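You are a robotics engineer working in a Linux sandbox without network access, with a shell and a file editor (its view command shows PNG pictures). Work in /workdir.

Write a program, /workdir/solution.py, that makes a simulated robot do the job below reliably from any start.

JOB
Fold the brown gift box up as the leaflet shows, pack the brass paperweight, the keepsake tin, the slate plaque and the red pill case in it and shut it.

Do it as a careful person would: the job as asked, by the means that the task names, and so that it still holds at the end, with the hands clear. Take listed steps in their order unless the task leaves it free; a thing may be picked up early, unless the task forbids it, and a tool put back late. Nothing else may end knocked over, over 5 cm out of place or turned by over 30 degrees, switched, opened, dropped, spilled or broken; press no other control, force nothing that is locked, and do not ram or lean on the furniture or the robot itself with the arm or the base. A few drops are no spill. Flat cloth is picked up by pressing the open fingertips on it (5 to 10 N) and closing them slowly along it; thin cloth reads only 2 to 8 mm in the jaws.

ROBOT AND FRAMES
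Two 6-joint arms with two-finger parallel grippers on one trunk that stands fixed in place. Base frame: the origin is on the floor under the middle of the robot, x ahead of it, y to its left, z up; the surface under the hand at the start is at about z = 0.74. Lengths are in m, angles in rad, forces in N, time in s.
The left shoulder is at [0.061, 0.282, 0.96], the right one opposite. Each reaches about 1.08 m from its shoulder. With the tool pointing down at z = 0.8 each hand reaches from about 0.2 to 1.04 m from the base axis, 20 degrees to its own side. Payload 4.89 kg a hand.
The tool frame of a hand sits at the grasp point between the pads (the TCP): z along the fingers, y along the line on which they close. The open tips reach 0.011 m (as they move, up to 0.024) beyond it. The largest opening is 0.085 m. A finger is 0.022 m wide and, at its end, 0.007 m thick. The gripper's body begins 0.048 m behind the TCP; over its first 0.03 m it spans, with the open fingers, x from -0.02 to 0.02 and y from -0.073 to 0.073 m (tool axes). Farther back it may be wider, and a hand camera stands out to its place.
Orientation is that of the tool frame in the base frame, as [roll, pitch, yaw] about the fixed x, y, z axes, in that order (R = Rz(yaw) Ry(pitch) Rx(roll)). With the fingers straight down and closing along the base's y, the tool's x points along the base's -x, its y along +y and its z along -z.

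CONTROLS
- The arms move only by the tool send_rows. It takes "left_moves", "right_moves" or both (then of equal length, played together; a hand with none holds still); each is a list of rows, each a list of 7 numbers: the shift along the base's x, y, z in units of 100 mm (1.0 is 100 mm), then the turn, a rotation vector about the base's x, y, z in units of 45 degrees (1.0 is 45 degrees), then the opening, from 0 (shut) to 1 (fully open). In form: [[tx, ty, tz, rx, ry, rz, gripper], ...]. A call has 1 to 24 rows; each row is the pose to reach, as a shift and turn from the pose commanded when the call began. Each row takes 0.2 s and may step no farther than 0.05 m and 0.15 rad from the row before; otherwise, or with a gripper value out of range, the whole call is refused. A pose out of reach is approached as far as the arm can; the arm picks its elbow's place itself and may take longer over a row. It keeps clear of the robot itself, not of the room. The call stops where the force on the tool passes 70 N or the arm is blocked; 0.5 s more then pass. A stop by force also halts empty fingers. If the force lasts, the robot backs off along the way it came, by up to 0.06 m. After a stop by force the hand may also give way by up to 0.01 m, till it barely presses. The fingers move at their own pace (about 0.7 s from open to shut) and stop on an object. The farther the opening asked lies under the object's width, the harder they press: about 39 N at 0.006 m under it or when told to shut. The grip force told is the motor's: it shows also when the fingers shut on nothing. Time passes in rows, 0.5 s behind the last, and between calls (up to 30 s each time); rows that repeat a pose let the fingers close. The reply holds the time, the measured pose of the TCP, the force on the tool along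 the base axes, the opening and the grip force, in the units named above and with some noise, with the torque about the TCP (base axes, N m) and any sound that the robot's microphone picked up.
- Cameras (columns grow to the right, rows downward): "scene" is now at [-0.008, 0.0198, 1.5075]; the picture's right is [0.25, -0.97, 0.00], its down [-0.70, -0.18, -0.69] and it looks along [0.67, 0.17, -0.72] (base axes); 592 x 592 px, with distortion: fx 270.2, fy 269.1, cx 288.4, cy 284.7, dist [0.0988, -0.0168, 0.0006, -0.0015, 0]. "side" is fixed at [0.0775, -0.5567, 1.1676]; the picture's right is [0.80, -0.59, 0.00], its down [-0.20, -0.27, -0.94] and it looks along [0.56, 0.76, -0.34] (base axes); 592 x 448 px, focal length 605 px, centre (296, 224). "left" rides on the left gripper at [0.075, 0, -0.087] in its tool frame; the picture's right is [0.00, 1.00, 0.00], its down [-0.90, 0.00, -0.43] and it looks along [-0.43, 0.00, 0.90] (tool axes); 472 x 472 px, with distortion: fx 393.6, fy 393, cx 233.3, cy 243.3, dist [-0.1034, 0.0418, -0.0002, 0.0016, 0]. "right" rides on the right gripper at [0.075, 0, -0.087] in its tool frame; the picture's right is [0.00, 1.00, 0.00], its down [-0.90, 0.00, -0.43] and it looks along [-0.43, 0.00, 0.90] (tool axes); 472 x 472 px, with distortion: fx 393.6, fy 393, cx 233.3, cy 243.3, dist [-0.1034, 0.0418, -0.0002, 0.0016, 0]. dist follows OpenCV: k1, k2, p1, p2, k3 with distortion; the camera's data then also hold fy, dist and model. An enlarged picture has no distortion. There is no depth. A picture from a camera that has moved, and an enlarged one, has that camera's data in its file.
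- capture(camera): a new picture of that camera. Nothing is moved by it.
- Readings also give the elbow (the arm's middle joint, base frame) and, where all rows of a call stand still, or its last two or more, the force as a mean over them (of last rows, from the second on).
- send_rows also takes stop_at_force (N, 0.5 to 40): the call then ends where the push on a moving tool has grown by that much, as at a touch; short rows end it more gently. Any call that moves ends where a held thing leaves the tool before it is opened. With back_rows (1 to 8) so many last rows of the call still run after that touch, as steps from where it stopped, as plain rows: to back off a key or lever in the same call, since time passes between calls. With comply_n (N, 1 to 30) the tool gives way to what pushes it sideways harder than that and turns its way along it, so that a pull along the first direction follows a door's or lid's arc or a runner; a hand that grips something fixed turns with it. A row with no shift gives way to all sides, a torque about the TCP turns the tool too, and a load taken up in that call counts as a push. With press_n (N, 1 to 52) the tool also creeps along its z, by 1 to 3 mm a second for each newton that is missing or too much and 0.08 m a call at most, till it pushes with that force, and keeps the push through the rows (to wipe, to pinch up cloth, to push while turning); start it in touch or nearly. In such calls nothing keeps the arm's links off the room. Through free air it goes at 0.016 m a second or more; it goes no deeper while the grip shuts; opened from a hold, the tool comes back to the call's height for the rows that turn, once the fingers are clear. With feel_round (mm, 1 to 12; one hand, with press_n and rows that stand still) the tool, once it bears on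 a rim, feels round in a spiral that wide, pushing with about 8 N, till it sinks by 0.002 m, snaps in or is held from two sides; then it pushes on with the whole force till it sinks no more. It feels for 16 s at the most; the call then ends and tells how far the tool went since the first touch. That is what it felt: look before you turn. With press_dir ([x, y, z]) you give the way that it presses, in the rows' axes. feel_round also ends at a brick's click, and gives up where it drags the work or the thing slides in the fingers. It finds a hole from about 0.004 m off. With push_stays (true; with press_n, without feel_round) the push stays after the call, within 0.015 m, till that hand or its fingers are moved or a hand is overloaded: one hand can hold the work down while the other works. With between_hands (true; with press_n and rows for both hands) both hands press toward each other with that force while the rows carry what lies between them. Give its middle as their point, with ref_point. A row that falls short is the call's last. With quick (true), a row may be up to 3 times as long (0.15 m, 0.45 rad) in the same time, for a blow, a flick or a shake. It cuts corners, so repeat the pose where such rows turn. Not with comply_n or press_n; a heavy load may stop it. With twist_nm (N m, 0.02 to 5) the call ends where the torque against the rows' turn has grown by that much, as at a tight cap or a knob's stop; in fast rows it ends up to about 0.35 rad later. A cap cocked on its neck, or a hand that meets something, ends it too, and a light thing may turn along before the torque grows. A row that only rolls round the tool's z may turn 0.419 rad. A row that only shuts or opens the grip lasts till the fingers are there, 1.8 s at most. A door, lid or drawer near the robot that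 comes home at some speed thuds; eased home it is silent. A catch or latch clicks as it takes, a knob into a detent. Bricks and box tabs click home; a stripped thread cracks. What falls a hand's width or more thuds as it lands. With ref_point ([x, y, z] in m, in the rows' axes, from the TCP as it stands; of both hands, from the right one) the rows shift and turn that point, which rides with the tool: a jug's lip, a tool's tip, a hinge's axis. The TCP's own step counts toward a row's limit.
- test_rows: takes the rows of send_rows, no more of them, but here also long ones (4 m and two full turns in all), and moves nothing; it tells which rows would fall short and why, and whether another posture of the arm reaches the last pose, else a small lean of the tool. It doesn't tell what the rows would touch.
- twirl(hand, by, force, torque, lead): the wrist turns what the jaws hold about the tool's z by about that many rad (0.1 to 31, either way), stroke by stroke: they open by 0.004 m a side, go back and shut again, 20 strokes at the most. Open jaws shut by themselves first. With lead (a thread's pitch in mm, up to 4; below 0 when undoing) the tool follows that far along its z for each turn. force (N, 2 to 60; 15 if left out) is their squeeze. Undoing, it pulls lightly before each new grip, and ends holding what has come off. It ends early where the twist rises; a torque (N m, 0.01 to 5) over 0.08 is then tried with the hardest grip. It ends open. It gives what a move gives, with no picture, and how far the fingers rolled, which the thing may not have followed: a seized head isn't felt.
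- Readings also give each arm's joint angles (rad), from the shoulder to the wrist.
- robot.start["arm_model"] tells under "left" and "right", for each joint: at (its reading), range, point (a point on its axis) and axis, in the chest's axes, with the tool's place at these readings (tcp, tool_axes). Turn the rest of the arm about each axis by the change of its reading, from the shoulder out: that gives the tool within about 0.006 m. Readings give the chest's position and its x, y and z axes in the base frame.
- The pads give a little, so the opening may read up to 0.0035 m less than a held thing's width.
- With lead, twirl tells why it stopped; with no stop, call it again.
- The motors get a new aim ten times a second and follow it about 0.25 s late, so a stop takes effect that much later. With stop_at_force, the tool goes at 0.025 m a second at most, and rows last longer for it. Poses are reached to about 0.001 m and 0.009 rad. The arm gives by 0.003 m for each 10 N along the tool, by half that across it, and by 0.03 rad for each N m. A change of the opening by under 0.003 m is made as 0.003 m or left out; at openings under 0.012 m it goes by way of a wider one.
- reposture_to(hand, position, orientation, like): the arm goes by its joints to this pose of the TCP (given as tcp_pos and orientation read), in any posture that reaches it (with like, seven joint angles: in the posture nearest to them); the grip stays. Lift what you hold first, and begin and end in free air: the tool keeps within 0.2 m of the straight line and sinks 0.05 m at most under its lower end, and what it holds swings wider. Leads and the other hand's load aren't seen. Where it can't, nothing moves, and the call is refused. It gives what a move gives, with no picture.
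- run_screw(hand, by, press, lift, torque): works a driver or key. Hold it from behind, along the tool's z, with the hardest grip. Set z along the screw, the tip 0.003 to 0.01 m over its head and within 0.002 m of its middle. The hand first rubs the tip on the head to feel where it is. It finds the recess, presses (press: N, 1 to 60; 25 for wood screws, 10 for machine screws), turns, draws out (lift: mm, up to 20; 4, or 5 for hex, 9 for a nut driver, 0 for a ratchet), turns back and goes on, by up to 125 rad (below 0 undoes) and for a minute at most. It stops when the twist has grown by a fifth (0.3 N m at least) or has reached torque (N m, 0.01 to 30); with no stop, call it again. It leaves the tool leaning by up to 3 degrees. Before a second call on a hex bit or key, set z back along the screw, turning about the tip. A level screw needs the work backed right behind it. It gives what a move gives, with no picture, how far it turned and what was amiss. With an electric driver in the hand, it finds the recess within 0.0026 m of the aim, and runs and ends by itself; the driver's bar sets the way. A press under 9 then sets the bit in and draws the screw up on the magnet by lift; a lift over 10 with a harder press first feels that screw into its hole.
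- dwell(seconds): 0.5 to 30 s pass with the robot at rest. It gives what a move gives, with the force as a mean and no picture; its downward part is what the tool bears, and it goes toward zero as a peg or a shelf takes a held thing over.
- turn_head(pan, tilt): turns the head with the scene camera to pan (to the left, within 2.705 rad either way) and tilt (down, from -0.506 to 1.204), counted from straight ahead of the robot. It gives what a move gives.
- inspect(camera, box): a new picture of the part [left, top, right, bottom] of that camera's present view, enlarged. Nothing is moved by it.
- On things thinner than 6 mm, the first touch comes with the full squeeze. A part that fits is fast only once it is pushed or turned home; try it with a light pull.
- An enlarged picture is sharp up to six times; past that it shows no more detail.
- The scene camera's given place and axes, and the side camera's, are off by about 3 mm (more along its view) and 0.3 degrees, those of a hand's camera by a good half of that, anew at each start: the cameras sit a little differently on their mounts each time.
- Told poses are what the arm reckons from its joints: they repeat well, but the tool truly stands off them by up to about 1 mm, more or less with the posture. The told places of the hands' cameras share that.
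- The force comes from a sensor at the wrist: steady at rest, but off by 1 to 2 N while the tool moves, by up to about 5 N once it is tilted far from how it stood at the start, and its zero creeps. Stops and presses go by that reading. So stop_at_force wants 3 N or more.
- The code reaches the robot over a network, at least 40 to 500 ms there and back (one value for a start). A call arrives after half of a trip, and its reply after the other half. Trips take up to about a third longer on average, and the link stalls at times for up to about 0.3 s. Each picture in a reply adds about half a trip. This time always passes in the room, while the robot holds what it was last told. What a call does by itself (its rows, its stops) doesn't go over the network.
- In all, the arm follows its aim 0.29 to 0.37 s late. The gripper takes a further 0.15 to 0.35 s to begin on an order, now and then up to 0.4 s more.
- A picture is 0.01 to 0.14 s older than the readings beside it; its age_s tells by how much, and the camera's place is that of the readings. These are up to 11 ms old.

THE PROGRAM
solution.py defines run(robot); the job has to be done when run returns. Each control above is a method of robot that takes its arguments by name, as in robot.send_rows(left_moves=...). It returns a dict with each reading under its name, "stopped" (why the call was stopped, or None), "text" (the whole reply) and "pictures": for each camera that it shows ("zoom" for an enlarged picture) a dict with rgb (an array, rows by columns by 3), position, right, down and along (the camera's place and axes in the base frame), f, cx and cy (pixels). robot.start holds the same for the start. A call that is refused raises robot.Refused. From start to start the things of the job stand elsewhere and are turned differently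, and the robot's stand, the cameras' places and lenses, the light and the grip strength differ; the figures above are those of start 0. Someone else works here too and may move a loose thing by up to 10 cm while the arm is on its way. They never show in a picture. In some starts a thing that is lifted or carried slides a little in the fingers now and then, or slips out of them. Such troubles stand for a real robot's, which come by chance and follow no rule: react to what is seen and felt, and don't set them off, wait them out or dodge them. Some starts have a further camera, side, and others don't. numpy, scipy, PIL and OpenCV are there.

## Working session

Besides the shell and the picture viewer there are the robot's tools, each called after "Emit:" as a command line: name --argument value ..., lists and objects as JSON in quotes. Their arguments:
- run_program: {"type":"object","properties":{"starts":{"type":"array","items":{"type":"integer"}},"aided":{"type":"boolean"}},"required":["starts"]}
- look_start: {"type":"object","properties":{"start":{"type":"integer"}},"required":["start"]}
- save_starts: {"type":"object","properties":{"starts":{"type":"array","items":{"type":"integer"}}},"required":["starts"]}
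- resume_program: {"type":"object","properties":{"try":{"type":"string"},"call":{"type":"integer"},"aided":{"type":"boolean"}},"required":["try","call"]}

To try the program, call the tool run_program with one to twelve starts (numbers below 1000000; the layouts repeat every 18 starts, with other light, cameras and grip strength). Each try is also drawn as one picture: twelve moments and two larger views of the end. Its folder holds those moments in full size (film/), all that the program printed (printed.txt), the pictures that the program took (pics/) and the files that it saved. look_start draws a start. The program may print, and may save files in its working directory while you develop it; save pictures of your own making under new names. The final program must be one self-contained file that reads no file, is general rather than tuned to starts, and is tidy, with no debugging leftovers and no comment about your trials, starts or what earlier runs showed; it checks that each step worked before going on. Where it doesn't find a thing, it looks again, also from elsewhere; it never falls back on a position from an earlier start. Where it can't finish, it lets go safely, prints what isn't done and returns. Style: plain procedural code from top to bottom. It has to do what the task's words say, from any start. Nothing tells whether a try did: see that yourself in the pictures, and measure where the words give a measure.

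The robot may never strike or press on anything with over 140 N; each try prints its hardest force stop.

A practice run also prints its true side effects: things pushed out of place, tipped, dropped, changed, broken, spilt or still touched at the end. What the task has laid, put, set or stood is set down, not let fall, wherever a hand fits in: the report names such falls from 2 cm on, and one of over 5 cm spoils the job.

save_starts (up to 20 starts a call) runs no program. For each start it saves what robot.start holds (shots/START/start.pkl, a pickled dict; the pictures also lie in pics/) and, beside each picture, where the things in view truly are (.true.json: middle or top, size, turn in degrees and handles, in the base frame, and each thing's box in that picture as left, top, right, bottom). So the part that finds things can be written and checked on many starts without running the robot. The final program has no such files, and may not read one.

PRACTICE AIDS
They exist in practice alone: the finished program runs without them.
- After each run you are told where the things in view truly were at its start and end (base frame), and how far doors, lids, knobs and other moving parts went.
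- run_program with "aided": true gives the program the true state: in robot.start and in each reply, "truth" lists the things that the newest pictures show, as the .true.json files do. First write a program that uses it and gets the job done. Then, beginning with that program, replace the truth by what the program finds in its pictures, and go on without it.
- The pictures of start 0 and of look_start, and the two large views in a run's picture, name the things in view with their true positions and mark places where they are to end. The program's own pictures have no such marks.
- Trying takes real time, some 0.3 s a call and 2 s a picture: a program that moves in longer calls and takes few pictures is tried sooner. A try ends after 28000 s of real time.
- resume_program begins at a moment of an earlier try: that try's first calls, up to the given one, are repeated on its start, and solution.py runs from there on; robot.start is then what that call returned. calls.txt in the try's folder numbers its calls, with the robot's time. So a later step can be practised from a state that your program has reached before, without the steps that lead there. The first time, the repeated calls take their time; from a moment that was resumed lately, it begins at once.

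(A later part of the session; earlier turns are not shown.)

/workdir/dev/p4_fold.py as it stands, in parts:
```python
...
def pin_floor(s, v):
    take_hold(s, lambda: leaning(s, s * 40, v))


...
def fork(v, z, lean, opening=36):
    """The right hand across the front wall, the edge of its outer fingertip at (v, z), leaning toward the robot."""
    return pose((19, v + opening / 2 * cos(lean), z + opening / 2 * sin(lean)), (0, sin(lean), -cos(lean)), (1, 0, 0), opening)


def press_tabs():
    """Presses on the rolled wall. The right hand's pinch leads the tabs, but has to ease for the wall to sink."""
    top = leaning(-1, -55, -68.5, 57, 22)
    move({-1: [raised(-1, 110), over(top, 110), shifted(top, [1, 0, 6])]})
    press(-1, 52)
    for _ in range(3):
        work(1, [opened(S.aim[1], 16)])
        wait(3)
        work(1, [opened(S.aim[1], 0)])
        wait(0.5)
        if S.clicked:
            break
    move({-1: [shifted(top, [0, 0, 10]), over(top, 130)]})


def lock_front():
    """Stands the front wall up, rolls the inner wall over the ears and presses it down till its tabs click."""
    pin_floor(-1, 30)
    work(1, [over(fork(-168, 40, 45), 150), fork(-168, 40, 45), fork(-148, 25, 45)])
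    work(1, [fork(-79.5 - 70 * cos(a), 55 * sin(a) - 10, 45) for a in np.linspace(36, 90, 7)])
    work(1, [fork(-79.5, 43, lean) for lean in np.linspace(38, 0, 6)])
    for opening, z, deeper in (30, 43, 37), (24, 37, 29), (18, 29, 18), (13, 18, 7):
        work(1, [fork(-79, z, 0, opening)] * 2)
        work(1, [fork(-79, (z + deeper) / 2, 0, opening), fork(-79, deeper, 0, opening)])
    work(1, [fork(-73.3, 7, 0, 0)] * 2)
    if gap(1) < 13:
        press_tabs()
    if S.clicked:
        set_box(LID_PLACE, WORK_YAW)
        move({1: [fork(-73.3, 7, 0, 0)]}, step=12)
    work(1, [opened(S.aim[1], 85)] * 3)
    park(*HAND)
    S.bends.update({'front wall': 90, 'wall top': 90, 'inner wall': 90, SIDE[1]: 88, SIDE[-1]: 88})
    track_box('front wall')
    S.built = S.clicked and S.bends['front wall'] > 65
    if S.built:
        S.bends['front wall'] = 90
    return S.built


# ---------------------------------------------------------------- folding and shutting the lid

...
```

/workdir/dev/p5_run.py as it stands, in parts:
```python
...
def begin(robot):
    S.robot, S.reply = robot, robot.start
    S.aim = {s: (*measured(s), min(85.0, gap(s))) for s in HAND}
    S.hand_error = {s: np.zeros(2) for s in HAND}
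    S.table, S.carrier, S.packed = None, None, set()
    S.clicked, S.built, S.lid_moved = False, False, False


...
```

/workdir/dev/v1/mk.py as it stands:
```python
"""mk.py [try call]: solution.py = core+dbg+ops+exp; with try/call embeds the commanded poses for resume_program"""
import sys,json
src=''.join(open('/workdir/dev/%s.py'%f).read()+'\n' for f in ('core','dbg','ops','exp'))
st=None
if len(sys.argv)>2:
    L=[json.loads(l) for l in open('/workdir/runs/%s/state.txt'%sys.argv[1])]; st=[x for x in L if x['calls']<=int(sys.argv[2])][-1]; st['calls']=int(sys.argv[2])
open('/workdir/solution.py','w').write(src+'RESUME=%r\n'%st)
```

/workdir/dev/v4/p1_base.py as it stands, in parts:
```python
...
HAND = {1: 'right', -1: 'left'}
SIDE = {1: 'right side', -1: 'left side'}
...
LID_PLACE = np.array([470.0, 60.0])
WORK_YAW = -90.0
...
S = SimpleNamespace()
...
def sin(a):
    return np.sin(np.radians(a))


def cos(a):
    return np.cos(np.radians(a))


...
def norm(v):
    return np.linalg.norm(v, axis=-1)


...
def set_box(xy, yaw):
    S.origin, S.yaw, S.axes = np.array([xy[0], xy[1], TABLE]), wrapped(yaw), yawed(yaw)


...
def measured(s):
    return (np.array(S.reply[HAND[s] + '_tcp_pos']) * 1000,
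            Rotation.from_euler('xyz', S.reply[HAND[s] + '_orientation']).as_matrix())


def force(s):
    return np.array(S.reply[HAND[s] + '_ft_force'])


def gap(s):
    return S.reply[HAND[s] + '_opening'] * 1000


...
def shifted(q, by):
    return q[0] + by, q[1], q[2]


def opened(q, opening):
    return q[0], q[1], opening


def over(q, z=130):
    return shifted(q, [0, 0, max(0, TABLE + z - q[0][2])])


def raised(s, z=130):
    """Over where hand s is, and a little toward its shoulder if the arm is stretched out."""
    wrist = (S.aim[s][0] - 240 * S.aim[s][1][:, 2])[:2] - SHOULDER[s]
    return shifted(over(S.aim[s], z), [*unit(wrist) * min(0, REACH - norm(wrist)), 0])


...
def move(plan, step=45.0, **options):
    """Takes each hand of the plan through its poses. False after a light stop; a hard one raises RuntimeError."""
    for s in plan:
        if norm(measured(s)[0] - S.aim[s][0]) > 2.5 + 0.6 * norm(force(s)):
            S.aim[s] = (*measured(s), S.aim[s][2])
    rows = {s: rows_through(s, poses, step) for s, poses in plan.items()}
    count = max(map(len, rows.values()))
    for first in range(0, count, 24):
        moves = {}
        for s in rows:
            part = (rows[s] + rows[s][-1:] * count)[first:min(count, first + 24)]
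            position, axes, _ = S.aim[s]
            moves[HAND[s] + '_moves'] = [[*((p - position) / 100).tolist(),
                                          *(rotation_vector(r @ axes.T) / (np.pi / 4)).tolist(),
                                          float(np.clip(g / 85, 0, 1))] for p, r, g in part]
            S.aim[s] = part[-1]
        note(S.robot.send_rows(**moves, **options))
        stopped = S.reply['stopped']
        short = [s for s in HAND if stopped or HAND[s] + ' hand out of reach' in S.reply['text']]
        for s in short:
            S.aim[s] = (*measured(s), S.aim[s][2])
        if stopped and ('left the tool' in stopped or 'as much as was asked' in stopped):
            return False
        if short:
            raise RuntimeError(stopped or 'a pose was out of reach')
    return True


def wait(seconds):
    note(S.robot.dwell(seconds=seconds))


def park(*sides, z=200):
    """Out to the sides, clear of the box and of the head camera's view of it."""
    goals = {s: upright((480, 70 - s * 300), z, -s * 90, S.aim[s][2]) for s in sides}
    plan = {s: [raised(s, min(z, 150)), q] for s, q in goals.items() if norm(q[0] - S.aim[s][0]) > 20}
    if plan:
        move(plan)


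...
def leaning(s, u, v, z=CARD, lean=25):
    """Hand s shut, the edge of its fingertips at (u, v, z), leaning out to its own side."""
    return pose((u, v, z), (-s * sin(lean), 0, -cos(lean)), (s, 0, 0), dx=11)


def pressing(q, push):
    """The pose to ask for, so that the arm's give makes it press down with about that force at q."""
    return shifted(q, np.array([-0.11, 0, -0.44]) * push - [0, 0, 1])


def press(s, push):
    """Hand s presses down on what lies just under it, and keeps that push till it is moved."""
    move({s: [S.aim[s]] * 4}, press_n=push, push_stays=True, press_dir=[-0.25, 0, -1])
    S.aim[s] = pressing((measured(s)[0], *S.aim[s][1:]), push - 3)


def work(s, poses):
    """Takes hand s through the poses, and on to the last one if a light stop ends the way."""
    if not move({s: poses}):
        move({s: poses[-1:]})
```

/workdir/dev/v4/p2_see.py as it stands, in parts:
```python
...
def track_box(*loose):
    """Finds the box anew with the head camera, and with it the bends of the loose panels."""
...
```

```bash
cd /workdir; grep -v "^#" runs/058_start128/log.txt | cut -c1-200; cat > /tmp/lp.py <<'E'
import cv2,numpy as np,glob,sys
fs=sorted(f for f in glob.glob('/workdir/runs/%s*/pics/*left.png'%sys.argv[1]) if '/000_' not in f)[-5:]
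ims=[cv2.resize(np.clip(cv2.imread(f)[200:370,160:310]*1.6,0,255).astype(np.uint8),(300,340),interpolation=cv2.INTER_CUBIC) for f in fs]
cv2.imwrite('/tmp/a.png',np.hstack(ims))
E
python3 /tmp/lp.py 058
```

```text
over corner [-55.6 -71.5  55.5] z [ 21.3  -0.6 -53.2] F [-0.1  1.1 13.3] R [ 18.4 -73.7  32.1] [-1.9 -1.5  3.6] T 59.2 click False None
press corner [-55.4 -71.2  54.5] z [ 21.5   0.  -53.1] F [-1.7  1.5 51.2] R [ 18.4 -73.8  31.8] [-0.3  1.2  2.6] T 62.2 click False None
open corner [-55.3 -71.2  51.2] z [ 21.6   0.2 -53.1] F [ 1.3  4.3 52.2] R [ 19.6 -73.6  30.5] [-0.5 -0.3  0. ] T 95.1 click True None
0 corner [-55.3 -71.3  51.2] z [ 21.6   0.2 -53.1] F [ 1.6  4.1 52.2] R [ 19.6 -73.6  30.5] [-0.4 -0.3 -0.3] T 95.1 click True None
1 corner [-55.3 -71.3  51.2] z [ 21.6   0.2 -53.1] F [ 1.3  4.  52. ] R [ 19.6 -73.7  30.5] [-0.4 -0.2  0. ] T 95.1 click True None
2 corner [-55.3 -71.3  51.2] z [ 21.6   0.2 -53.1] F [ 1.4  3.9 52.3] R [ 19.6 -73.6  30.5] [-0.4  0.  -0.2] T 95.1 click True None
3 corner [-55.3 -71.4  51.2] z [ 21.6   0.2 -53.1] F [ 1.6  4.2 52.5] R [ 19.6 -73.6  30.5] [-0.7 -0.2 -0.3] T 95.1 click True None
shut corner [-55.3 -71.2  51.2] z [ 21.6   0.2 -53.1] F [ 1.2  4.6 52.1] R [ 18.9 -74.4  30.7] [-0.4 -2.9  1.5] T 94.9 click True None
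0 corner [-55.3 -71.2  51.2] z [ 21.6   0.2 -53.1] F [ 1.3  4.3 52. ] R [ 18.9 -74.4  30.7] [ 0.4 -2.5 -0.2] T 95.0 click True None
1 corner [-55.3 -71.2  51.2] z [ 21.6   0.2 -53.1] F [ 1.2  4.8 51.9] R [ 18.9 -74.4  30.7] [-0.8 -3.1  1.2] T 95.0 click True None
2 corner [-55.3 -71.2  51.2] z [ 21.6   0.2 -53.1] F [ 1.5  4.6 52. ] R [ 18.9 -74.4  30.7] [-0.9 -3.   1.2] T 95.0 click True None
3 corner [-55.3 -71.2  51.2] z [ 21.6   0.2 -53.1] F [ 1.5  4.3 51.7] R [ 18.9 -74.4  30.7] [-0.7 -3.5  2.5] T 95.0 click True None
4 corner [-55.3 -71.2  51.2] z [ 21.6   0.2 -53.1] F [ 1.2  4.8 52.2] R [ 18.9 -74.4  30.6] [-0.2 -3.8  2.6] T 95.0 click True None
5 corner [-55.3 -71.2  51.2] z [ 21.6   0.2 -53.1] F [ 1.3  4.6 52. ] R [ 18.9 -74.4  30.6] [-0.3 -3.7  2.7] T 95.0 click True None
```

View /tmp/a.png

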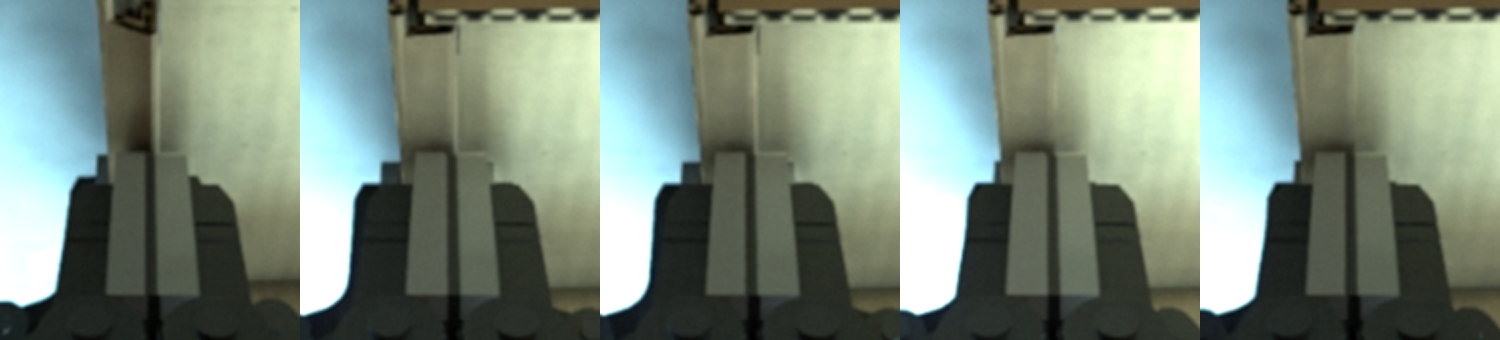

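```bash
cd /workdir; python3 - <<'E'
p='dev/p1_base.py'
s=open(p).read()
old='''    for s in plan:
        if norm(measured(s)[0] - S.aim[s][0]) > 2.5 + 0.6 * norm(force(s)):
            S.aim[s] = (*measured(s), S.aim[s][2])
'''
new='''    lifted_off = {s for s in S.pressing & plan.keys() if norm(force(s)) < 6}
    S.pressing -= lifted_off
    for s in plan:
        if s in lifted_off or norm(measured(s)[0] - S.aim[s][0]) > 2.5 + 0.6 * norm(force(s)):
            S.aim[s] = (*measured(s), S.aim[s][2])
'''
assert old in s; s=s.replace(old,new)
old='''    """Hand s presses down on what lies just under it, and keeps that push till it is moved."""
    move({s: [S.aim[s]] * 4}, press_n=push, push_stays=True, press_dir=[-0.25, 0, -1])
    S.aim[s] = pressing((measured(s)[0], *S.aim[s][1:]), push - 3)
'''
new='''    """Hand s presses down on what lies just under it, and keeps that push till it is moved.

    The pose that the robot then aims at is known only roughly, till the hand has been lifted off.
    """
    move({s: [S.aim[s]] * 4}, press_n=push, push_stays=True, press_dir=[-0.25, 0, -1])
    S.aim[s] = pressing((measured(s)[0], *S.aim[s][1:]), push - 3)
    S.pressing.add(s)
'''
assert old in s; s=s.replace(old,new)
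open(p,'w').write(s)
p='dev/p5_run.py'
s=open(p).read()
s=s.replace("S.table, S.carrier, S.packed = None, None, set()","S.table, S.carrier, S.pressing, S.packed = None, None, set(), set()")
open(p,'w').write(s)
p='dev/p4_fold.py'
s=open(p).read()
old=s[s.index('def press_tabs():'):s.index('# ---------------------------------------------------------------- folding and shutting')]
new='''def press_tabs():
    """Presses on the rolled wall. The right hand's pinch leads the tabs, but has to ease for the wall to sink."""
    top = leaning(-1, -55, -70.4, 57, 22)
    move({-1: [raised(-1, 110), over(top, 110)]})
    move({-1: [shifted(top, [1, 0, 6])]})
    press(-1, 52)
    for _ in range(3):
        work(1, [opened(S.aim[1], 16)])
        wait(1 if S.clicked else 3)
        if S.clicked:
            break
        work(1, [opened(S.aim[1], 0)])
        wait(0.5)
    move({-1: [shifted(top, [0, 0, 10]), over(top, 120)]})


def roll_front():
    """Stands the front wall up, rolls the inner wall over the ears and presses it down till its tabs click."""
    pin_floor(-1, 30)
    work(1, [over(fork(-168, 40, 45), 150), fork(-168, 40, 45), fork(-148, 25, 45)])
    work(1, [fork(-79.5 - 70 * cos(a), 55 * sin(a) - 10, 45) for a in np.linspace(36, 90, 7)])
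    work(1, [fork(-79.5, 43, lean) for lean in np.linspace(38, 0, 6)])
    S.bends.update({'wall top': 90, 'inner wall': 90, SIDE[1]: 88, SIDE[-1]: 88})
    for opening, z, deeper in (30, 43, 37), (24, 37, 29), (18, 29, 18), (13, 18, 7):
        work(1, [fork(-79, z, 0, opening)] * 2)
        work(1, [fork(-79, (z + deeper) / 2, 0, opening), fork(-79, deeper, 0, opening)])
    work(1, [fork(-73.3, 7, 0, 0)] * 2)
    if gap(1) < 13:
        press_tabs()
    if S.clicked:
        work(1, [opened(S.aim[1], 0)])
        set_box(LID_PLACE, WORK_YAW)
        move({1: [fork(-73.3, 7, 0, 0)]}, step=12)
    work(1, [opened(S.aim[1], 85)] * 3)


def front_is_locked():
    park(*HAND)
    S.bends['front wall'] = 90
    track_box('front wall')
    S.built = S.clicked and S.bends['front wall'] > 65
    if S.built:
        S.bends['front wall'] = 90
    return S.built


def lock_front():
    if 'wall top' in S.bends and front_is_locked():
        return True
    roll_front()
    return front_is_locked()


'''
s=s.replace(old,new)
open(p,'w').write(s)
E
cat dev/off.py; cat dev/e40.py; sed -n 1,200p dev/sim.py | cut -c1-220
```

```text
import sys,glob; sys.path.insert(0,'/workdir/dev')
import sim
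for f in sorted(glob.glob('/workdir/dev/p[0-9]_*.py'))+['/workdir/dev/dbg2.py']: exec(compile(open(f).read(),f,'exec'))
RESUME=None; D.off=True
def hand_view(*a): pass
def head_view(*a): pass
def fit_box(view,*loose):
    set_box(*true_box()); inv={MINE.get(k,k):k for k in SHORT}; tl=D.fresh['box']['tilt']
    S.bends.update({n:tl if n=='floor' else D.fresh[inv[n]]['now']-(tl if n=='back wall' else 0) for n in loose}); return 1
def pressing(q,push): return shifted(q,np.array([0,0,-.33])*push-[0,0,.5])
def new(**k):
    r=sim.Robot(**k); D.A={}; begin(r); S.bends={}; wait(.5); fit_box(0); return r
def run(robot):
    begin(robot); find_blank()
    q=leaning(-1,-40,0)
    move({-1:[raised(-1,150),over(q,150),shifted(q,[0,0,30]),shifted(q,[0,0,4])]})
    def rep(l): print(l,S.reply['clock'],(measured(-1)[0]-q[0]).round(1),force(-1),force(1),S.reply['stopped'])
    move({-1:[shifted(q,[0,0,2])]*4},press_n=30,push_stays=True,press_dir=[0,0,-1]); rep('press'); print(S.reply['text'][:300])
    wait(1); rep('wait')
    p=pose((60,200,3),DOWN,(1,0,0),60)
    move({1:[over(p),shifted(p,[0,0,10])]}); rep('moved')
    move({1:[shifted(p,[0,0,-10])]},stop_at_force=6); rep('touch')
    move({1:[shifted(p,[0,0,-4])]}); rep('down')
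    move({1:[opened(shifted(p,[0,0,-4]),52)]}); rep('close')
    move({1:[opened(shifted(p,[0,0,40]),52)]}); rep('up')
    wait(1); rep('wait')
    p=pose((150,0,1),DOWN,(1,0,0),0)
    move({1:[over(p),shifted(p,[0,0,10]),p]}); rep('moved')
    move({1:[shifted(p,S.axes@[-11,0,0])]}); rep('edge'); wait(2); rep('wait')
    move({1:[p,over(p)]}); rep('back')
    S.aim[-1]=(*measured(-1),0)
    move({-1:[shifted(S.aim[-1],[0,0,30])]}); rep('lift30')
"""Rough offline model (own design aid): blank + two floating grippers, API subset of the robot."""
import numpy as np, mujoco, cv2, arm
from scipy.spatial.transform import Rotation as Rot
LONG={'F':'front wall','B':'back wall','RS':'right side','LS':'left side','T':'wall top','I':'inner wall','rf':'right front ear','lf':'left front ear','rb':'right back ear','lb':'left back ear','L':'lid','FL':'lid flap',
def rect(a,b,c,d): return [(a,c),(b,c),(b,d),(a,d)]
def mir(P,a,b): return [(a*x,b*y) for x,y in P]
ear=[(88.8,74),(134.5,74),(134.5,112.5),(125,132.5),(88.8,132.5)]
wing=[(82.5,135),(100,146),(114,162),(123.8,181.5),(123.8,247),(82.5,263)]
POLY={None:[rect(-86,86,-68,76),rect(-86,86,-76,-72.3),rect(-29,29,-72.3,-68),rect(65.5,86,-72.3,-68),rect(-86,-65.5,-72.3,-68)],
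 'RS':[rect(87,136.3,-73.5,73.5)],'LS':[rect(-136.3,-87,-73.5,73.5)],'rb':[ear],'rf':[mir(ear,1,-1)],'lb':[mir(ear,-1,1)],'lf':[mir(ear,-1,-1)],
 'F':[rect(-87.2,87.2,-128,-77)],'T':[rect(-83,83,-134.7,-128.3)],'I':[[(-82.5,-135.3),(82.5,-135.3),(80.3,-182.3),(-80.3,-182.3)],rect(30.5,64,-185.4,-182.3),rect(-64,-30.5,-185.4,-182.3)],
 'B':[rect(-86,86,77,128)],'L':[rect(-82,82,128.3,270)],'FL':[[(-76.5,270.6),(76.5,270.6),(76.5,295),(65,312.5),(-65,312.5),(-76.5,295)]],'rw':[wing],'lw':[mir(wing,-1,1)]}
HINGE={'RS':(None,(86.5,0),(1,0),148),'LS':(None,(-86.5,0),(-1,0),148),'F':(None,(0,-76.5),(0,-1),173),'B':(None,(0,76.5),(0,1),172),
 'rf':('RS',(112,-73.5),(0,-1),46),'rb':('RS',(112,73.5),(0,1),46),'lf':('LS',(-112,-73.5),(0,-1),46),'lb':('LS',(-112,73.5),(0,1),46),
 'T':('F',(0,-128),(0,-1),166),'I':('T',(0,-135),(0,-1),165),'L':('B',(0,128),(0,1),164),'FL':('L',(0,270.3),(0,1),153),'rw':('L',(82,201),(1,0),128),'lw':('L',(-82,201),(-1,0),128)}
def fm(a): return ' '.join('%.6g'%x for x in np.ravel(a))
def build(c,yaw,items,mu):
    meshes=[]
    def mesh(V,extra=''):
        n='m%d'%len(meshes); meshes.append('<mesh name="%s" vertex="%s"/>'%(n,fm(np.array(V)*1e-3))); return '<geom type="mesh" mesh="%s" %s/>'%(n,extra)
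    def box(lo,hi,extra=''):
        lo=np.array(lo)*1e-3; hi=np.array(hi)*1e-3; return '<geom type="box" pos="%s" size="%s" %s/>'%(fm((lo+hi)/2),fm(abs(hi-lo)/2),extra)
    def panel(n):
        s=''
        for P in POLY[n]:
            a=np.array(P,float)
            if len(P)==4 and len(set(a[:,0]))==2: s+=box([*a.min(0),0],[*a.max(0),3],'class="card"')
            else: s+=mesh([(x,y,z) for x,y in P for z in (0,3)],'class="card"')
        for k,(par,p,e,L) in HINGE.items():
            if par==n: s+='<body name="%s"><joint name="%s" pos="%s" axis="%s" armature="%g" damping="%g" frictionloss="%g"/>%s</body>'%(k,k,fm(np.array([*p,1.5])*1e-3),fm([e[1],-e[0],0]),2e-4*L/148,0.01*L/148,0.02*L/148
        return s
    def hand(h):
        s='<body name="%s"><joint type="free" name="%s"/><inertial pos="0 0 0" mass="2" diaginertia=".02 .02 .02"/>'%(h,h)
        G='class="hand"'
        s+=mesh([(x,y,z) for x,y,z in [(a*18,b*22,-63) for a in(-1,1) for b in(-1,1)]+[(a*30,b*38,-85) for a in(-1,1) for b in(-1,1)]+[(a*33,b*33,-140) for a in(-1,1) for b in(-1,1)]],G)
        s+='<geom type="cylinder" pos="0 0 -.22" size=".042 .08" %s/>'%G+box([30,-15,-120],[60,15,-100],G)+'<geom type="box" pos=".08 0 -.099" euler="0 -25 0" size=".022 .022 .013" %s/>'%G
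        for k,sg in (('a',1),('b',-1)):
            f=lambda V:[(x,sg*y,z-138.2) for x,y,z in V]
            sx=lambda V:[(a*x,y,z) for x,y,z in V for a in(-1,1)]
            s+='<body><joint name="%s%s" pos="%s" axis="%d 0 0" armature=".005" damping=".3"/>'%(h,k,fm(np.array([0,sg*13.2,60.9-138.2])*1e-3),sg)
            s+=mesh(f(sx([(19.5,8,64),(19.5,17,56),(19.5,46,109.5),(19.5,55,108),(19.5,55,101)])),G+' density="500"')
            s+='<body><joint name="%s%s2" pos="%s" axis="%d 0 0" armature=".002" damping=".02"/>'%(h,k,fm(np.array([0,sg*50.2,104.9-138.2])*1e-3),sg)
            s+=box(*f([(-11,42.7,111.9),(11,49.7,149.4)]),G+' density="500"')
            s+=mesh(f(sx([(7,49.7,146.5),(7,55,146.5),(13.5,45,103),(13.5,45,110),(13.5,73,102),(13.5,72,94)])),G+' density="500"')
            s+=mesh(f(sx([(10,62,98),(10,73,98),(10,66,50),(10,56,50)])),G+' density="100"')
            s+='</body></body>'
        return s+'</body>'
    w='<geom type="plane" size="2 2 .1" pos="0 0 .74" friction=".4" contype="1" conaffinity="7"/>'
    w+='<body name="box" pos="%s" euler="0 0 %g"><freejoint/>%s</body>'%(fm([*c,.74]),np.degrees(yaw),panel(None))
    w+=hand('left')+hand('right')
    for n,(p,sz,ms) in items.items():
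        w+='<body name="%s" pos="%s"><freejoint/><geom type="%s" size="%s" mass="%g" friction=".4" contype="2" conaffinity="7"/></body>'%(n,fm(p),'box' if len(sz)==3 else 'cylinder',fm(sz),ms)
    eq=''.join('<joint joint1="%s%s2" joint2="%s%s" polycoef="0 -1 0 0 0" solref=".004 1" solimp=".99 .999 .001"/>'%(h,k,h,k) for h in('left','right') for k in 'ab')
    eq+=''.join('<joint joint1="%sa" joint2="%sb" solref=".004 1" solimp=".99 .999 .001"/>'%(h,h) for h in('left','right'))
    act=''.join('<position joint="%sa" kp="60" forcerange="-4.4 4.4"/>'%h for h in('left','right'))
    return '''<mujoco><option timestep=".001" integrator="implicitfast" cone="elliptic" impratio="10"/>
<default><geom solref=".004 1" solimp=".97 .995 .0005"/><default class="card"><geom density="170" friction=".4" contype="2" conaffinity="7"/></default>
<default class="hand"><geom friction="%g" contype="4" conaffinity="3"/></default></default><asset>%s</asset><worldbody>%s</worldbody><equality>%s</equality><actuator>%s</actuator></mujoco>'''%(mu,''.join(meshes),w,eq,act
def gq(g): return np.arctan2(37,44)-np.arcsin((37-42.7*(1-g))/57.5)
class Refused(Exception): pass
class Robot:
    Refused=Refused
    def __init__(s,c=(.53,.1),yaw=-np.pi/2,items={},mu=.6,stiff=1,keep=.6,pre=None,latch=False):
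        s.m=m=mujoco.MjModel.from_xml_string(build(c,yaw,items,mu)); s.d=d=mujoco.MjData(m); s.items=items; s.keep=keep
        s.N=list(HINGE); s.j=np.array([m.joint(n).id for n in s.N]); s.qa=m.jnt_qposadr[s.j]; s.len=np.array([HINGE[n][3] for n in s.N])/148*stiff
        s.mx=np.zeros(14); s.creep=np.zeros(14); s.cmd={}; s.g={}; s.t=0; s.F={}; s.hit=set(); s.film=[]; s.fmax=0
        if latch: pre={**dict(F=150,T=150,I=150,RS=149,LS=149,rf=150,lf=150,rb=141,lb=141),**(pre or {})}; s.len*=[12 if n in('F','T','I','RS','LS') else 1 for n in s.N]
        for i,n in enumerate(s.N):
            if pre and n in pre: s.mx[i]=np.radians(pre[n]); s.creep[i]=1; d.qpos[s.qa[i]]=keep*s.mx[i]
        for h,p in (('left',[.56,.29,.98]),('right',[.63,-.2,1.07])):
            a=m.joint(h).qposadr[0]; d.qpos[a:a+3]=p; d.qpos[a+3:a+7]=[0,0,1,0]; s.cmd[h]=(np.array(p),Rot.from_quat([0,1,0,0])); s.g[h]=1; s.F[h]=np.zeros(3)
        s.aim={h:(s.cmd[h][0].copy(),s.cmd[h][1]) for h in s.cmd}; s.gnow=dict(s.g)
        s.hb={h:m.body(h).id for h in s.cmd}; s.ha={h:m.joint(h).qposadr[0] for h in s.cmd}; s.hv={h:m.joint(h).dofadr[0] for h in s.cmd}
        for h in s.cmd: m.dof_damping[s.hv[h]:s.hv[h]+3]=100; m.dof_damping[s.hv[h]+3:s.hv[h]+6]=1.2
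        mujoco.mj_forward(m,d); s.adv(.3); s.start=s.reply()
    def crease(s,dt):
        q=s.d.qpos[s.qa]; s.mx=np.maximum(s.mx,q); y=np.radians(14)
        s.creep+=(1-s.creep)*(1-np.exp(-dt/3.5))*((q>.9*s.mx)&(s.mx>y))
        q0=s.keep*np.maximum(0,s.mx-y*(1-s.creep)); tau=np.interp(s.mx,np.radians([14,40,92,125]),[.28,.28,.2,.15])
        s.m.qpos_spring[s.qa]=q0; s.m.jnt_stiffness[s.j]=s.len*tau/np.maximum(y,s.mx-s.keep*np.maximum(0,s.mx-y))
    def adv(s,T,goal=None,stop=None):
        m,d=s.m,s.d; n=int(round(T/.005)); goal=goal or s.aim; tr={}
        for h in s.cmd:
            p0,R0=s.aim[h]; p1,R1=goal[h]; t=np.arange(1,n+1)[:,None]/n
            tr[h]=(p0+(p1-p0)*t,(Rot.from_rotvec((R1*R0.inv()).as_rotvec()*t)*R0).as_quat()[:,[3,0,1,2]])
        e=np.zeros(3); w=np.zeros(3)
        for i in range(n):
            for k,h in enumerate(s.cmd):
                a=s.ha[h]; F=(tr[h][0][i]-d.qpos[a:a+3])*[2600,2600,3000]; mujoco.mju_subQuat(e,tr[h][1][i],d.qpos[a+3:a+7]); mujoco.mju_rotVecQuat(w,e,d.qpos[a+3:a+7])
                s.F[h]=-F+100*d.qvel[s.hv[h]:s.hv[h]+3]; d.xfrc_applied[s.hb[h],:3]=F+[0,0,9.81*m.body_subtreemass[s.hb[h]]]; d.xfrc_applied[s.hb[h],3:]=w*33
                s.gnow[h]+=np.clip(s.g[h]-s.gnow[h],-.007,.007); d.ctrl[k]=gq(s.gnow[h])
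            if i%4==0: s.crease(.02)
            mujoco.mj_step(m,d,5); s.t+=.005
            if i%8==0:
                f=max(np.linalg.norm(s.F[h]) for h in s.cmd); s.fmax=max(s.fmax,f)
                if f>70 or (stop and any(np.linalg.norm(s.F[h]-stop[1][h])>stop[0] for h in stop[1])):
                    s.aim={h:(tr[h][0][i],Rot.from_quat(tr[h][1][i][[1,2,3,0]])) for h in s.cmd}; return 'limit' if f>70 else 'as much as was asked'
        s.aim=dict(goal)
    def reply(s,stopped=None):
        d=s.d; r={'stopped':stopped,'text':'','clock':s.t,'pictures':{}}
        for h in s.cmd:
            r[h+'_tcp_pos']=d.xpos[s.hb[h]].copy(); r[h+'_orientation']=Rot.from_matrix(d.xmat[s.hb[h]].reshape(3,3)).as_euler('xyz'); r[h+'_ft_force']=np.round(s.F[h],1)
            q=d.joint(h+'a').qpos[0]; r[h+'_opening']=2e-3*(57.5*np.sin(np.arctan2(37,44)-q)+5.7); r[h+'_finger_force']=0
        R=d.body('box').xmat.reshape(3,3)
        T=[dict(name='brown gift box',centre=list(d.body('box').xpos+R[:,2]*.0015),yaw=np.degrees(np.arctan2(R[1,0],R[0,0])),tilt=round(np.degrees(np.arccos(min(1,R[2,2])))))]
        T+=[dict(name='brown gift box '+LONG[n],now=np.degrees(d.qpos[s.qa[i]]),pivot=list(d.xanchor[s.j[i]])) for i,n in enumerate(s.N)]
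        T+=[dict(name=n,centre=list(d.body(n).xpos),yaw=0) for n in s.items]
        r['truth']=T; return r
    def send_rows(s,left_moves=None,right_moves=None,stop_at_force=None,**kw):
        rows={h:v for h,v in (('left',left_moves),('right',right_moves)) if v}; st=None; f0={h:s.F[h].copy() for h in rows}
        for i in range(len(next(iter(rows.values())))):
            goal=dict(s.aim); T=.2
            for h,v in rows.items():
                r=np.array(v[i]); goal[h]=(s.cmd[h][0]+r[:3]*.1,Rot.from_rotvec(r[3:6]*np.pi/4)*s.cmd[h][1]); dist=np.linalg.norm(goal[h][0]-s.aim[h][0])
                assert dist<.0501 and (goal[h][1]*s.aim[h][1].inv()).magnitude()<.42
                if dist<1e-6: T=max(T,abs(r[6]-s.gnow[h])*.72)
                s.g[h]=r[6]
                if stop_at_force: T=max(T,dist/.025)
            st=s.adv(T,goal,stop_at_force and (stop_at_force,f0)); s.clear()
            if st: break
        if kw.get('press_n'):
            h=next(iter(rows))
            for i in range(40):
                e=kw['press_n']-s.F[h][2]
                if abs(e)<.7 and i>3: break
                goal=dict(s.aim); goal[h]=(s.aim[h][0]+[0,0,-np.clip(e*.25,-3,3)*1e-3],s.aim[h][1]); s.adv(.12,goal); s.adv(.05)
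        if st=='limit': s.aim={h:(s.d.xpos[s.hb[h]].copy(),s.aim[h][1]) for h in s.cmd}
        s.cmd=dict(s.aim); s.adv(.3); s.crease(.6); return s.reply(st)
    def clear(s):
        m=s.m; G={h:[g for g in range(m.ngeom) if m.body_rootid[m.geom_bodyid[g]]==s.hb[h]] for h in s.hb}
        d=min(mujoco.mj_geomDistance(m,s.d,a,b,.06,None) or 1 for a in G['left'] for b in G['right'])*1e3; s.near=min(getattr(s,'near',60),d)
        if not hasattr(s,'arms'): s.arms={h:arm.Arm(h) for h in s.hb}; s.w={}
        for h,a in s.arms.items():
            e=a.ik(s.aim[h][0],s.aim[h][1].as_matrix())
            if e>1: s.w['REACH_'+h[0]]=max(s.w.get('REACH_'+h[0],0),e)
            if a.q[2]<.45: s.w['ELBOW_'+h[0]]=min(s.w.get('ELBOW_'+h[0],99),np.degrees(a.q[2]))
            if abs(a.q[5])>2.9: s.w['J6_'+h[0]]=np.degrees(a.q[5])
            if abs(np.sin(a.q[4]))<.3: s.w['SING_'+h[0]]=np.degrees(a.q[4])
            sp=a.spheres(); low=(sp[:,2]-sp[:,3]-.74).min()*1e3
            if low<90: s.w['LOW_'+h[0]]=min(s.w.get('LOW_'+h[0],999),low)
        g=arm.gap(*s.arms.values())
        if g<60: s.w['ARM']=min(s.w.get('ARM',99),g)
    def dwell(s,seconds): s.crease(seconds); s.adv(.2); return s.reply()
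    def capture(s,camera): r=s.reply(); r['pictures']={camera:None}; return r
    def contacts(s):
        out={}; f=np.zeros(6)
        for i,c in enumerate(s.d.contact):
            n=[s.m.body(s.m.geom_bodyid[g]).name or 'f.'+s.m.body(s.m.body_rootid[s.m.geom_bodyid[g]]).name[0]+str(g-s.m.body_geomadr[s.m.geom_bodyid[g]] if s.m.body_geomnum[s.m.geom_bodyid[g]]>1 else 'L') for g in c.geo
            if 'world' in n and not any(x.startswith(('f.','left','right')) for x in n): continue
            mujoco.mj_contactForce(s.m,s.d,i,f); k='-'.join(sorted(n)); out[k]=out.get(k,0)+f[0]
        n=getattr(s,'near',60); s.near=60; w=getattr(s,'w',{}); s.w={}
        return ' '.join('%s:%.0f'%kv for kv in out.items() if kv[1]>.5)+(' NEAR %.0f'%n if n<35 else '')+''.join(' %s %.0f'%kv for kv in w.items())
    def draw(s,label='',view=(-60,25),at=(0,0,40),scale=1.1,size=(330,260)):
        """z-buffered orthographic sketch; view = azimuth, elevation in the box frame"""
        m,d=s.m,s.d; from scipy.spatial import ConvexHull
        R=d.body('box').xmat.reshape(3,3); B=Rot.from_euler('z',np.arctan2(R[1,0],R[0,0])); az,el=np.radians(view)
        n=B.apply([np.cos(az)*np.cos(el),np.sin(az)*np.cos(el),np.sin(el)]); rt=B.apply([-np.sin(az),np.cos(az),0]); up=np.cross(n,rt); o=d.body('box').xpos+B.apply(at)*1e-3
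        img=np.full((size[1],size[0],3),235,np.uint8); Z=np.full(img.shape[:2],-1e9); Y,X=np.mgrid[:size[1],:size[0]]
        for g in range(1,m.ngeom):
            if m.geom_type[g]==7: i=m.geom_dataid[g]; V=m.mesh_vert[m.mesh_vertadr[i]:m.mesh_vertadr[i]+m.mesh_vertnum[i]]
            elif m.geom_type[g]==6: V=np.array([(a,b,c) for a in(-1,1) for b in(-1,1) for c in(-1,1)])*m.geom_size[g]
            else: V=np.array([(np.cos(a)*m.geom_size[g][0],np.sin(a)*m.geom_size[g][0],c*m.geom_size[g][1]) for a in np.arange(12)*np.pi/6 for c in(-1,1)])
            V=(V@d.geom_xmat[g].reshape(3,3).T+d.geom_xpos[g]-o)*1e3*scale; Q=np.c_[V@rt+size[0]/2,size[1]/2-V@up,V@n]; H=ConvexHull(Q)
            root=m.body(m.body_rootid[m.geom_bodyid[g]]).name; col=np.array({'box':(110,170+(m.geom_bodyid[g]%3)*20,230),'left':(200,130,110),'right':(120,170,120)}.get(root,(80,80,220)))
            for t,e in zip(H.simplices,H.equations):
                if e[2]<.02: continue
                M=np.zeros(Z.shape,np.uint8); cv2.fillConvexPoly(M,np.round(Q[t,:2]*16).astype(np.int32),1,8,4); k=np.nonzero(M)
                z=np.clip(-(e[0]*k[1]+e[1]*k[0]+e[3])/e[2],Q[t,2].min(),Q[t,2].max()); ok=z>Z[k]; k=(k[0][ok],k[1][ok]); Z[k]=z[ok]; img[k]=col*(.45+.5*abs(e[:3]@[.3,-.6,.74]))
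        cv2.putText(img,label,(3,12),0,.42,(0,0,0),1); s.film.append(img); return img
    def sheet(s,path='/tmp/a.png',cols=4):
        f=s.film+[s.film[0]*0]*(-len(s.film)%cols); cv2.imwrite(path,np.vstack([np.hstack(f[i:i+cols]) for i in range(0,len(f),cols)]))
```

```bash
cd /workdir; wc -l dev/p*.py; cat dev/mk.py; cat dev/p1_base.py
```

```text
  272 dev/p1_base.py
  287 dev/p2_see.py
  241 dev/p3_prep.py
  356 dev/p4_fold.py
   69 dev/p5_run.py
 1225 total
"""mk.py exp.py [try call]: solution.py = parts + debug layer + experiment; mk.py final: the parts alone"""
import sys,glob,pickle,base64
src=''.join(open(f).read() for f in sorted(glob.glob('/workdir/dev/p[0-9]_*.py')))
if sys.argv[1]!='final':
    st=None
    if len(sys.argv)>3:
        f=open('/workdir/runs/%s/state.pkl'%sys.argv[2],'rb')
        while True:
            try: x=pickle.load(f)
            except EOFError: break
            if x[0]<=int(sys.argv[3]): st=x
        st=base64.b64encode(pickle.dumps((int(sys.argv[3]),st[1]))).decode()
    src+=open('/workdir/dev/dbg2.py').read()+(open('/workdir/dev/'+sys.argv[1]).read() if sys.argv[1]!='log' else '')+'\nRESUME=%r\n'%st
open('/workdir/solution.py','w').write(src.rstrip('\n')+'\n')
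"""Folds the gift box as its leaflet shows, packs the four gifts and shuts it.

Lengths are in mm and angles in degrees. The box frame lies under the middle of the box's floor:
u points to its right side, v to its lid, z up. A side s is 1 for right and -1 for left.
A pose is (position of the TCP, axes of the tool, opening).
"""
from types import SimpleNamespace

import cv2
import numpy as np
from scipy.spatial.transform import Rotation

TABLE = 740.0
CARD = 3.0
DOWN = (0, 0, -1)
HAND = {1: 'right', -1: 'left'}
SIDE = {1: 'right side', -1: 'left side'}
WING = {1: 'right wing', -1: 'left wing'}
EAR = {(1, 1): 'right back ear', (1, -1): 'right front ear', (-1, 1): 'left back ear', (-1, -1): 'left front ear'}

# Each panel: the panel it hangs on, a point of their crease, the way out from it, and its outline.
# The floor and the back wall each count their bend from the table, about the crease between them.
PANELS = {
    'floor': (None, (0, 76.5), (0, -1), [(86.5, -76.5), (86.5, 76.5), (-86.5, 76.5), (-86.5, -76.5)]),
    'front wall': ('floor', (0, -76.5), (0, -1), [(87.2, -76.5), (87.2, -128.3), (-87.2, -128.3), (-87.2, -76.5)]),
    'wall top': ('front wall', (0, -128.3), (0, -1), [(83, -128.3), (83, -135), (-83, -135), (-83, -128.3)]),
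    'inner wall': ('wall top', (0, -135), (0, -1), [(82.5, -135), (80.3, -183.5), (-80.3, -183.5), (-82.5, -135)]),
    'back wall': (None, (0, 76.5), (0, 1), [(86, 76.5), (86, 128.3), (-86, 128.3), (-86, 76.5)]),
    'lid': ('back wall', (0, 128.3), (0, 1), [(82, 128.3), (82, 270), (-82, 270), (-82, 128.3)]),
    'flap': ('lid', (0, 270), (0, 1), [(76.5, 270), (76.5, 295), (65, 312.5), (-65, 312.5), (-76.5, 295), (-76.5, 270)]),
    **{SIDE[s]: ('floor', (s * 86.5, 0), (s, 0), [(s * 86.5, -74), (s * 136.3, -74), (s * 136.3, 74), (s * 86.5, 74)])
       for s in HAND},
    **{EAR[s, e]: (SIDE[s], (0, e * 73.5), (0, e), [(s * u, e * v) for u, v in (
        (88.8, 73.5), (134.5, 73.5), (134.5, 112.5), (125, 132.5), (88.8, 132.5))]) for s, e in EAR},
    **{WING[s]: ('lid', (s * 82, 0), (s, 0), [(s * u, v) for u, v in (
        (82, 135), (100, 146), (114, 162), (123.8, 181.5), (123.8, 247), (82, 263))]) for s in HAND},
}
MIDDLE = np.array([0, 63.0, 0])

# Each gift: length, width, height, and its place (u, v) in the box.
GIFTS = {
    'brass paperweight': (42, 42, 17, (0, 31)),
    'keepsake tin': (50, 50, 18, (0, -25)),
    'slate plaque': (50, 40, 17, (-50, 2)),
    'red pill case': (66, 40, 17, (50, 2)),
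}

# Where the middle of the blank is turned, and where the floor lies for folding the body and the lid.
TURNING_PLACE = np.array([530.0, 80.0])
BODY_PLACE = np.array([515.0, 70.0])
LID_PLACE = np.array([470.0, 60.0])
WORK_YAW = -90.0

# The upright axis of each arm, and how far from it a hand that points straight down can work.
SHOULDER = {s: np.array([60.0, -s * 420]) for s in HAND}
REACH = 890

S = SimpleNamespace()


# ---------------------------------------------------------------- geometry

def sin(a):
    return np.sin(np.radians(a))


def cos(a):
    return np.cos(np.radians(a))


def tan(a):
    return np.tan(np.radians(a))


def norm(v):
    return np.linalg.norm(v, axis=-1)


def unit(v):
    return np.asarray(v, float) / norm(v)


def wrapped(a, period=360):
    return (a + period / 2) % period - period / 2


def rotation(vector):
    return cv2.Rodrigues(np.asarray(vector, float))[0]


def rotation_vector(axes):
    return Rotation.from_matrix(axes).as_rotvec()


def yawed(a):
    return rotation([0, 0, np.radians(a)])


def set_box(xy, yaw):
    S.origin, S.yaw, S.axes = np.array([xy[0], xy[1], TABLE]), wrapped(yaw), yawed(yaw)


def place(p):
    """From the box frame to the base frame."""
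    return S.origin + np.asarray(p, float) @ S.axes.T


def prism(outline, height):
    return np.array([(x, y, z) for z in (0, height) for x, y in outline], float)


def box_solids(xy, yaw, bends):
    """The corners of every panel, for a box that lies at xy and has its creases bent so."""
    frames = {None: (yawed(yaw), np.array([xy[0], xy[1], TABLE]))}
    solids = []
    for name, (parent, root, out, outline) in PANELS.items():
        axes, origin = frames[parent]
        root = np.array([*root, CARD / 2])
        bent = axes @ rotation(np.radians(bends.get(name, 0)) * np.array([out[1], -out[0], 0]))
        frames[name] = bent, origin + axes @ root - bent @ root
        solids.append(prism(outline, CARD) @ bent.T + frames[name][1])
    return solids


# ---------------------------------------------------------------- moving the hands

def note(reply):
    S.reply = reply
    S.clicked = S.clicked or 'click' in reply['text']


def measured(s):
    return (np.array(S.reply[HAND[s] + '_tcp_pos']) * 1000,
            Rotation.from_euler('xyz', S.reply[HAND[s] + '_orientation']).as_matrix())


def force(s):
    return np.array(S.reply[HAND[s] + '_ft_force'])


def gap(s):
    return S.reply[HAND[s] + '_opening'] * 1000


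def tip_length(opening):
    """How far the fingertips reach beyond the TCP."""
    return np.sqrt(57.5 ** 2 - (opening / 2 - 5.7) ** 2) - 32.8


def pose(p, along, camera, opening=0.0, dx=0.0):
    """The fingertips at p (or their point dx toward the camera), all in the box frame."""
    z = unit(along)
    x = unit(camera - z * (z @ camera))
    axes = S.axes @ np.column_stack([x, np.cross(z, x), z])
    return place(p) - axes @ [dx, 0, tip_length(opening)], axes, opening


def upright(xy, z, azimuth, opening):
    """The fingertips z over the table point xy, the camera on the side given by azimuth."""
    return np.array([xy[0], xy[1], TABLE + z + tip_length(opening)]), yawed(azimuth) @ np.diag([1.0, -1, -1]), opening


def shifted(q, by):
    return q[0] + by, q[1], q[2]


def opened(q, opening):
    return q[0], q[1], opening


def over(q, z=130):
    return shifted(q, [0, 0, max(0, TABLE + z - q[0][2])])


def raised(s, z=130):
    """Over where hand s is, and a little toward its shoulder if the arm is stretched out."""
    wrist = (S.aim[s][0] - 240 * S.aim[s][1][:, 2])[:2] - SHOULDER[s]
    return shifted(over(S.aim[s], z), [*unit(wrist) * min(0, REACH - norm(wrist)), 0])


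def bearing(s, axes):
    """The camera's azimuth, counted within the wrist's range."""
    stop = 25 if s > 0 else -20
    return (np.degrees(np.arctan2(axes[1, 0], axes[0, 0])) - stop) % 360 + stop


def rows_through(s, poses, step):
    """Cuts the way through the poses into rows, turning the wrist the way that it is free to go."""
    rows, last = [], S.aim[s]
    for goal in poses:
        a, b = bearing(s, last[1]), bearing(s, goal[1])
        halfway = (last[0] + goal[0]) / 2, upright((0, 0), 0, (a + b) / 2, 0)[1], goal[2]
        for q in [halfway, goal] if abs(a - b) > 150 else [goal]:
            shift, turn = q[0] - last[0], rotation_vector(q[1] @ last[1].T)
            n = int(np.ceil(max(norm(shift) / step, norm(turn) / 0.145, 1e-3)))
            rows += [(last[0] + shift * i / n, rotation(turn * i / n) @ last[1], q[2]) for i in range(1, n + 1)]
            last = q
    return rows


def move(plan, step=45.0, **options):
    """Takes each hand of the plan through its poses. False after a light stop; a hard one raises RuntimeError."""
    lifted_off = {s for s in S.pressing & plan.keys() if norm(force(s)) < 6}
    S.pressing -= lifted_off
    for s in plan:
        if s in lifted_off or norm(measured(s)[0] - S.aim[s][0]) > 2.5 + 0.6 * norm(force(s)):
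            S.aim[s] = (*measured(s), S.aim[s][2])
    rows = {s: rows_through(s, poses, step) for s, poses in plan.items()}
    count = max(map(len, rows.values()))
    for first in range(0, count, 24):
        moves = {}
        for s in rows:
            part = (rows[s] + rows[s][-1:] * count)[first:min(count, first + 24)]
            position, axes, _ = S.aim[s]
            moves[HAND[s] + '_moves'] = [[*((p - position) / 100).tolist(),
                                          *(rotation_vector(r @ axes.T) / (np.pi / 4)).tolist(),
                                          float(np.clip(g / 85, 0, 1))] for p, r, g in part]
            S.aim[s] = part[-1]
        note(S.robot.send_rows(**moves, **options))
        stopped = S.reply['stopped']
        short = [s for s in HAND if stopped or HAND[s] + ' hand out of reach' in S.reply['text']]
        for s in short:
            S.aim[s] = (*measured(s), S.aim[s][2])
        if stopped and ('left the tool' in stopped or 'as much as was asked' in stopped):
            return False
        if short:
            raise RuntimeError(stopped or 'a pose was out of reach')
    return True


def wait(seconds):
    note(S.robot.dwell(seconds=seconds))


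def park(*sides, z=200):
    """Out to the sides, clear of the box and of the head camera's view of it."""
    goals = {s: upright((480, 70 - s * 300), z, -s * 90, S.aim[s][2]) for s in sides}
    plan = {s: [raised(s, min(z, 150)), q] for s, q in goals.items() if norm(q[0] - S.aim[s][0]) > 20}
    if plan:
        move(plan)


def stand_back(*sides):
    """Clear of the head camera's view of the whole table."""
    move({s: [raised(s, 200), upright((380, -s * 420), 260, -s * 90, 85)] for s in sides})


def leaning(s, u, v, z=CARD, lean=25):
    """Hand s shut, the edge of its fingertips at (u, v, z), leaning out to its own side."""
    return pose((u, v, z), (-s * sin(lean), 0, -cos(lean)), (s, 0, 0), dx=11)


def pressing(q, push):
    """The pose to ask for, so that the arm's give makes it press down with about that force at q."""
    return shifted(q, np.array([-0.11, 0, -0.44]) * push - [0, 0, 1])


def press(s, push):
    """Hand s presses down on what lies just under it, and keeps that push till it is moved.

    The pose that the robot then aims at is known only roughly, till the hand has been lifted off.
    """
    move({s: [S.aim[s]] * 4}, press_n=push, push_stays=True, press_dir=[-0.25, 0, -1])
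    S.aim[s] = pressing((measured(s)[0], *S.aim[s][1:]), push - 3)
    S.pressing.add(s)


def work(s, poses):
    """Takes hand s through the poses, and on to the last one if a light stop ends the way."""
    if not move({s: poses}):
        move({s: poses[-1:]})
```

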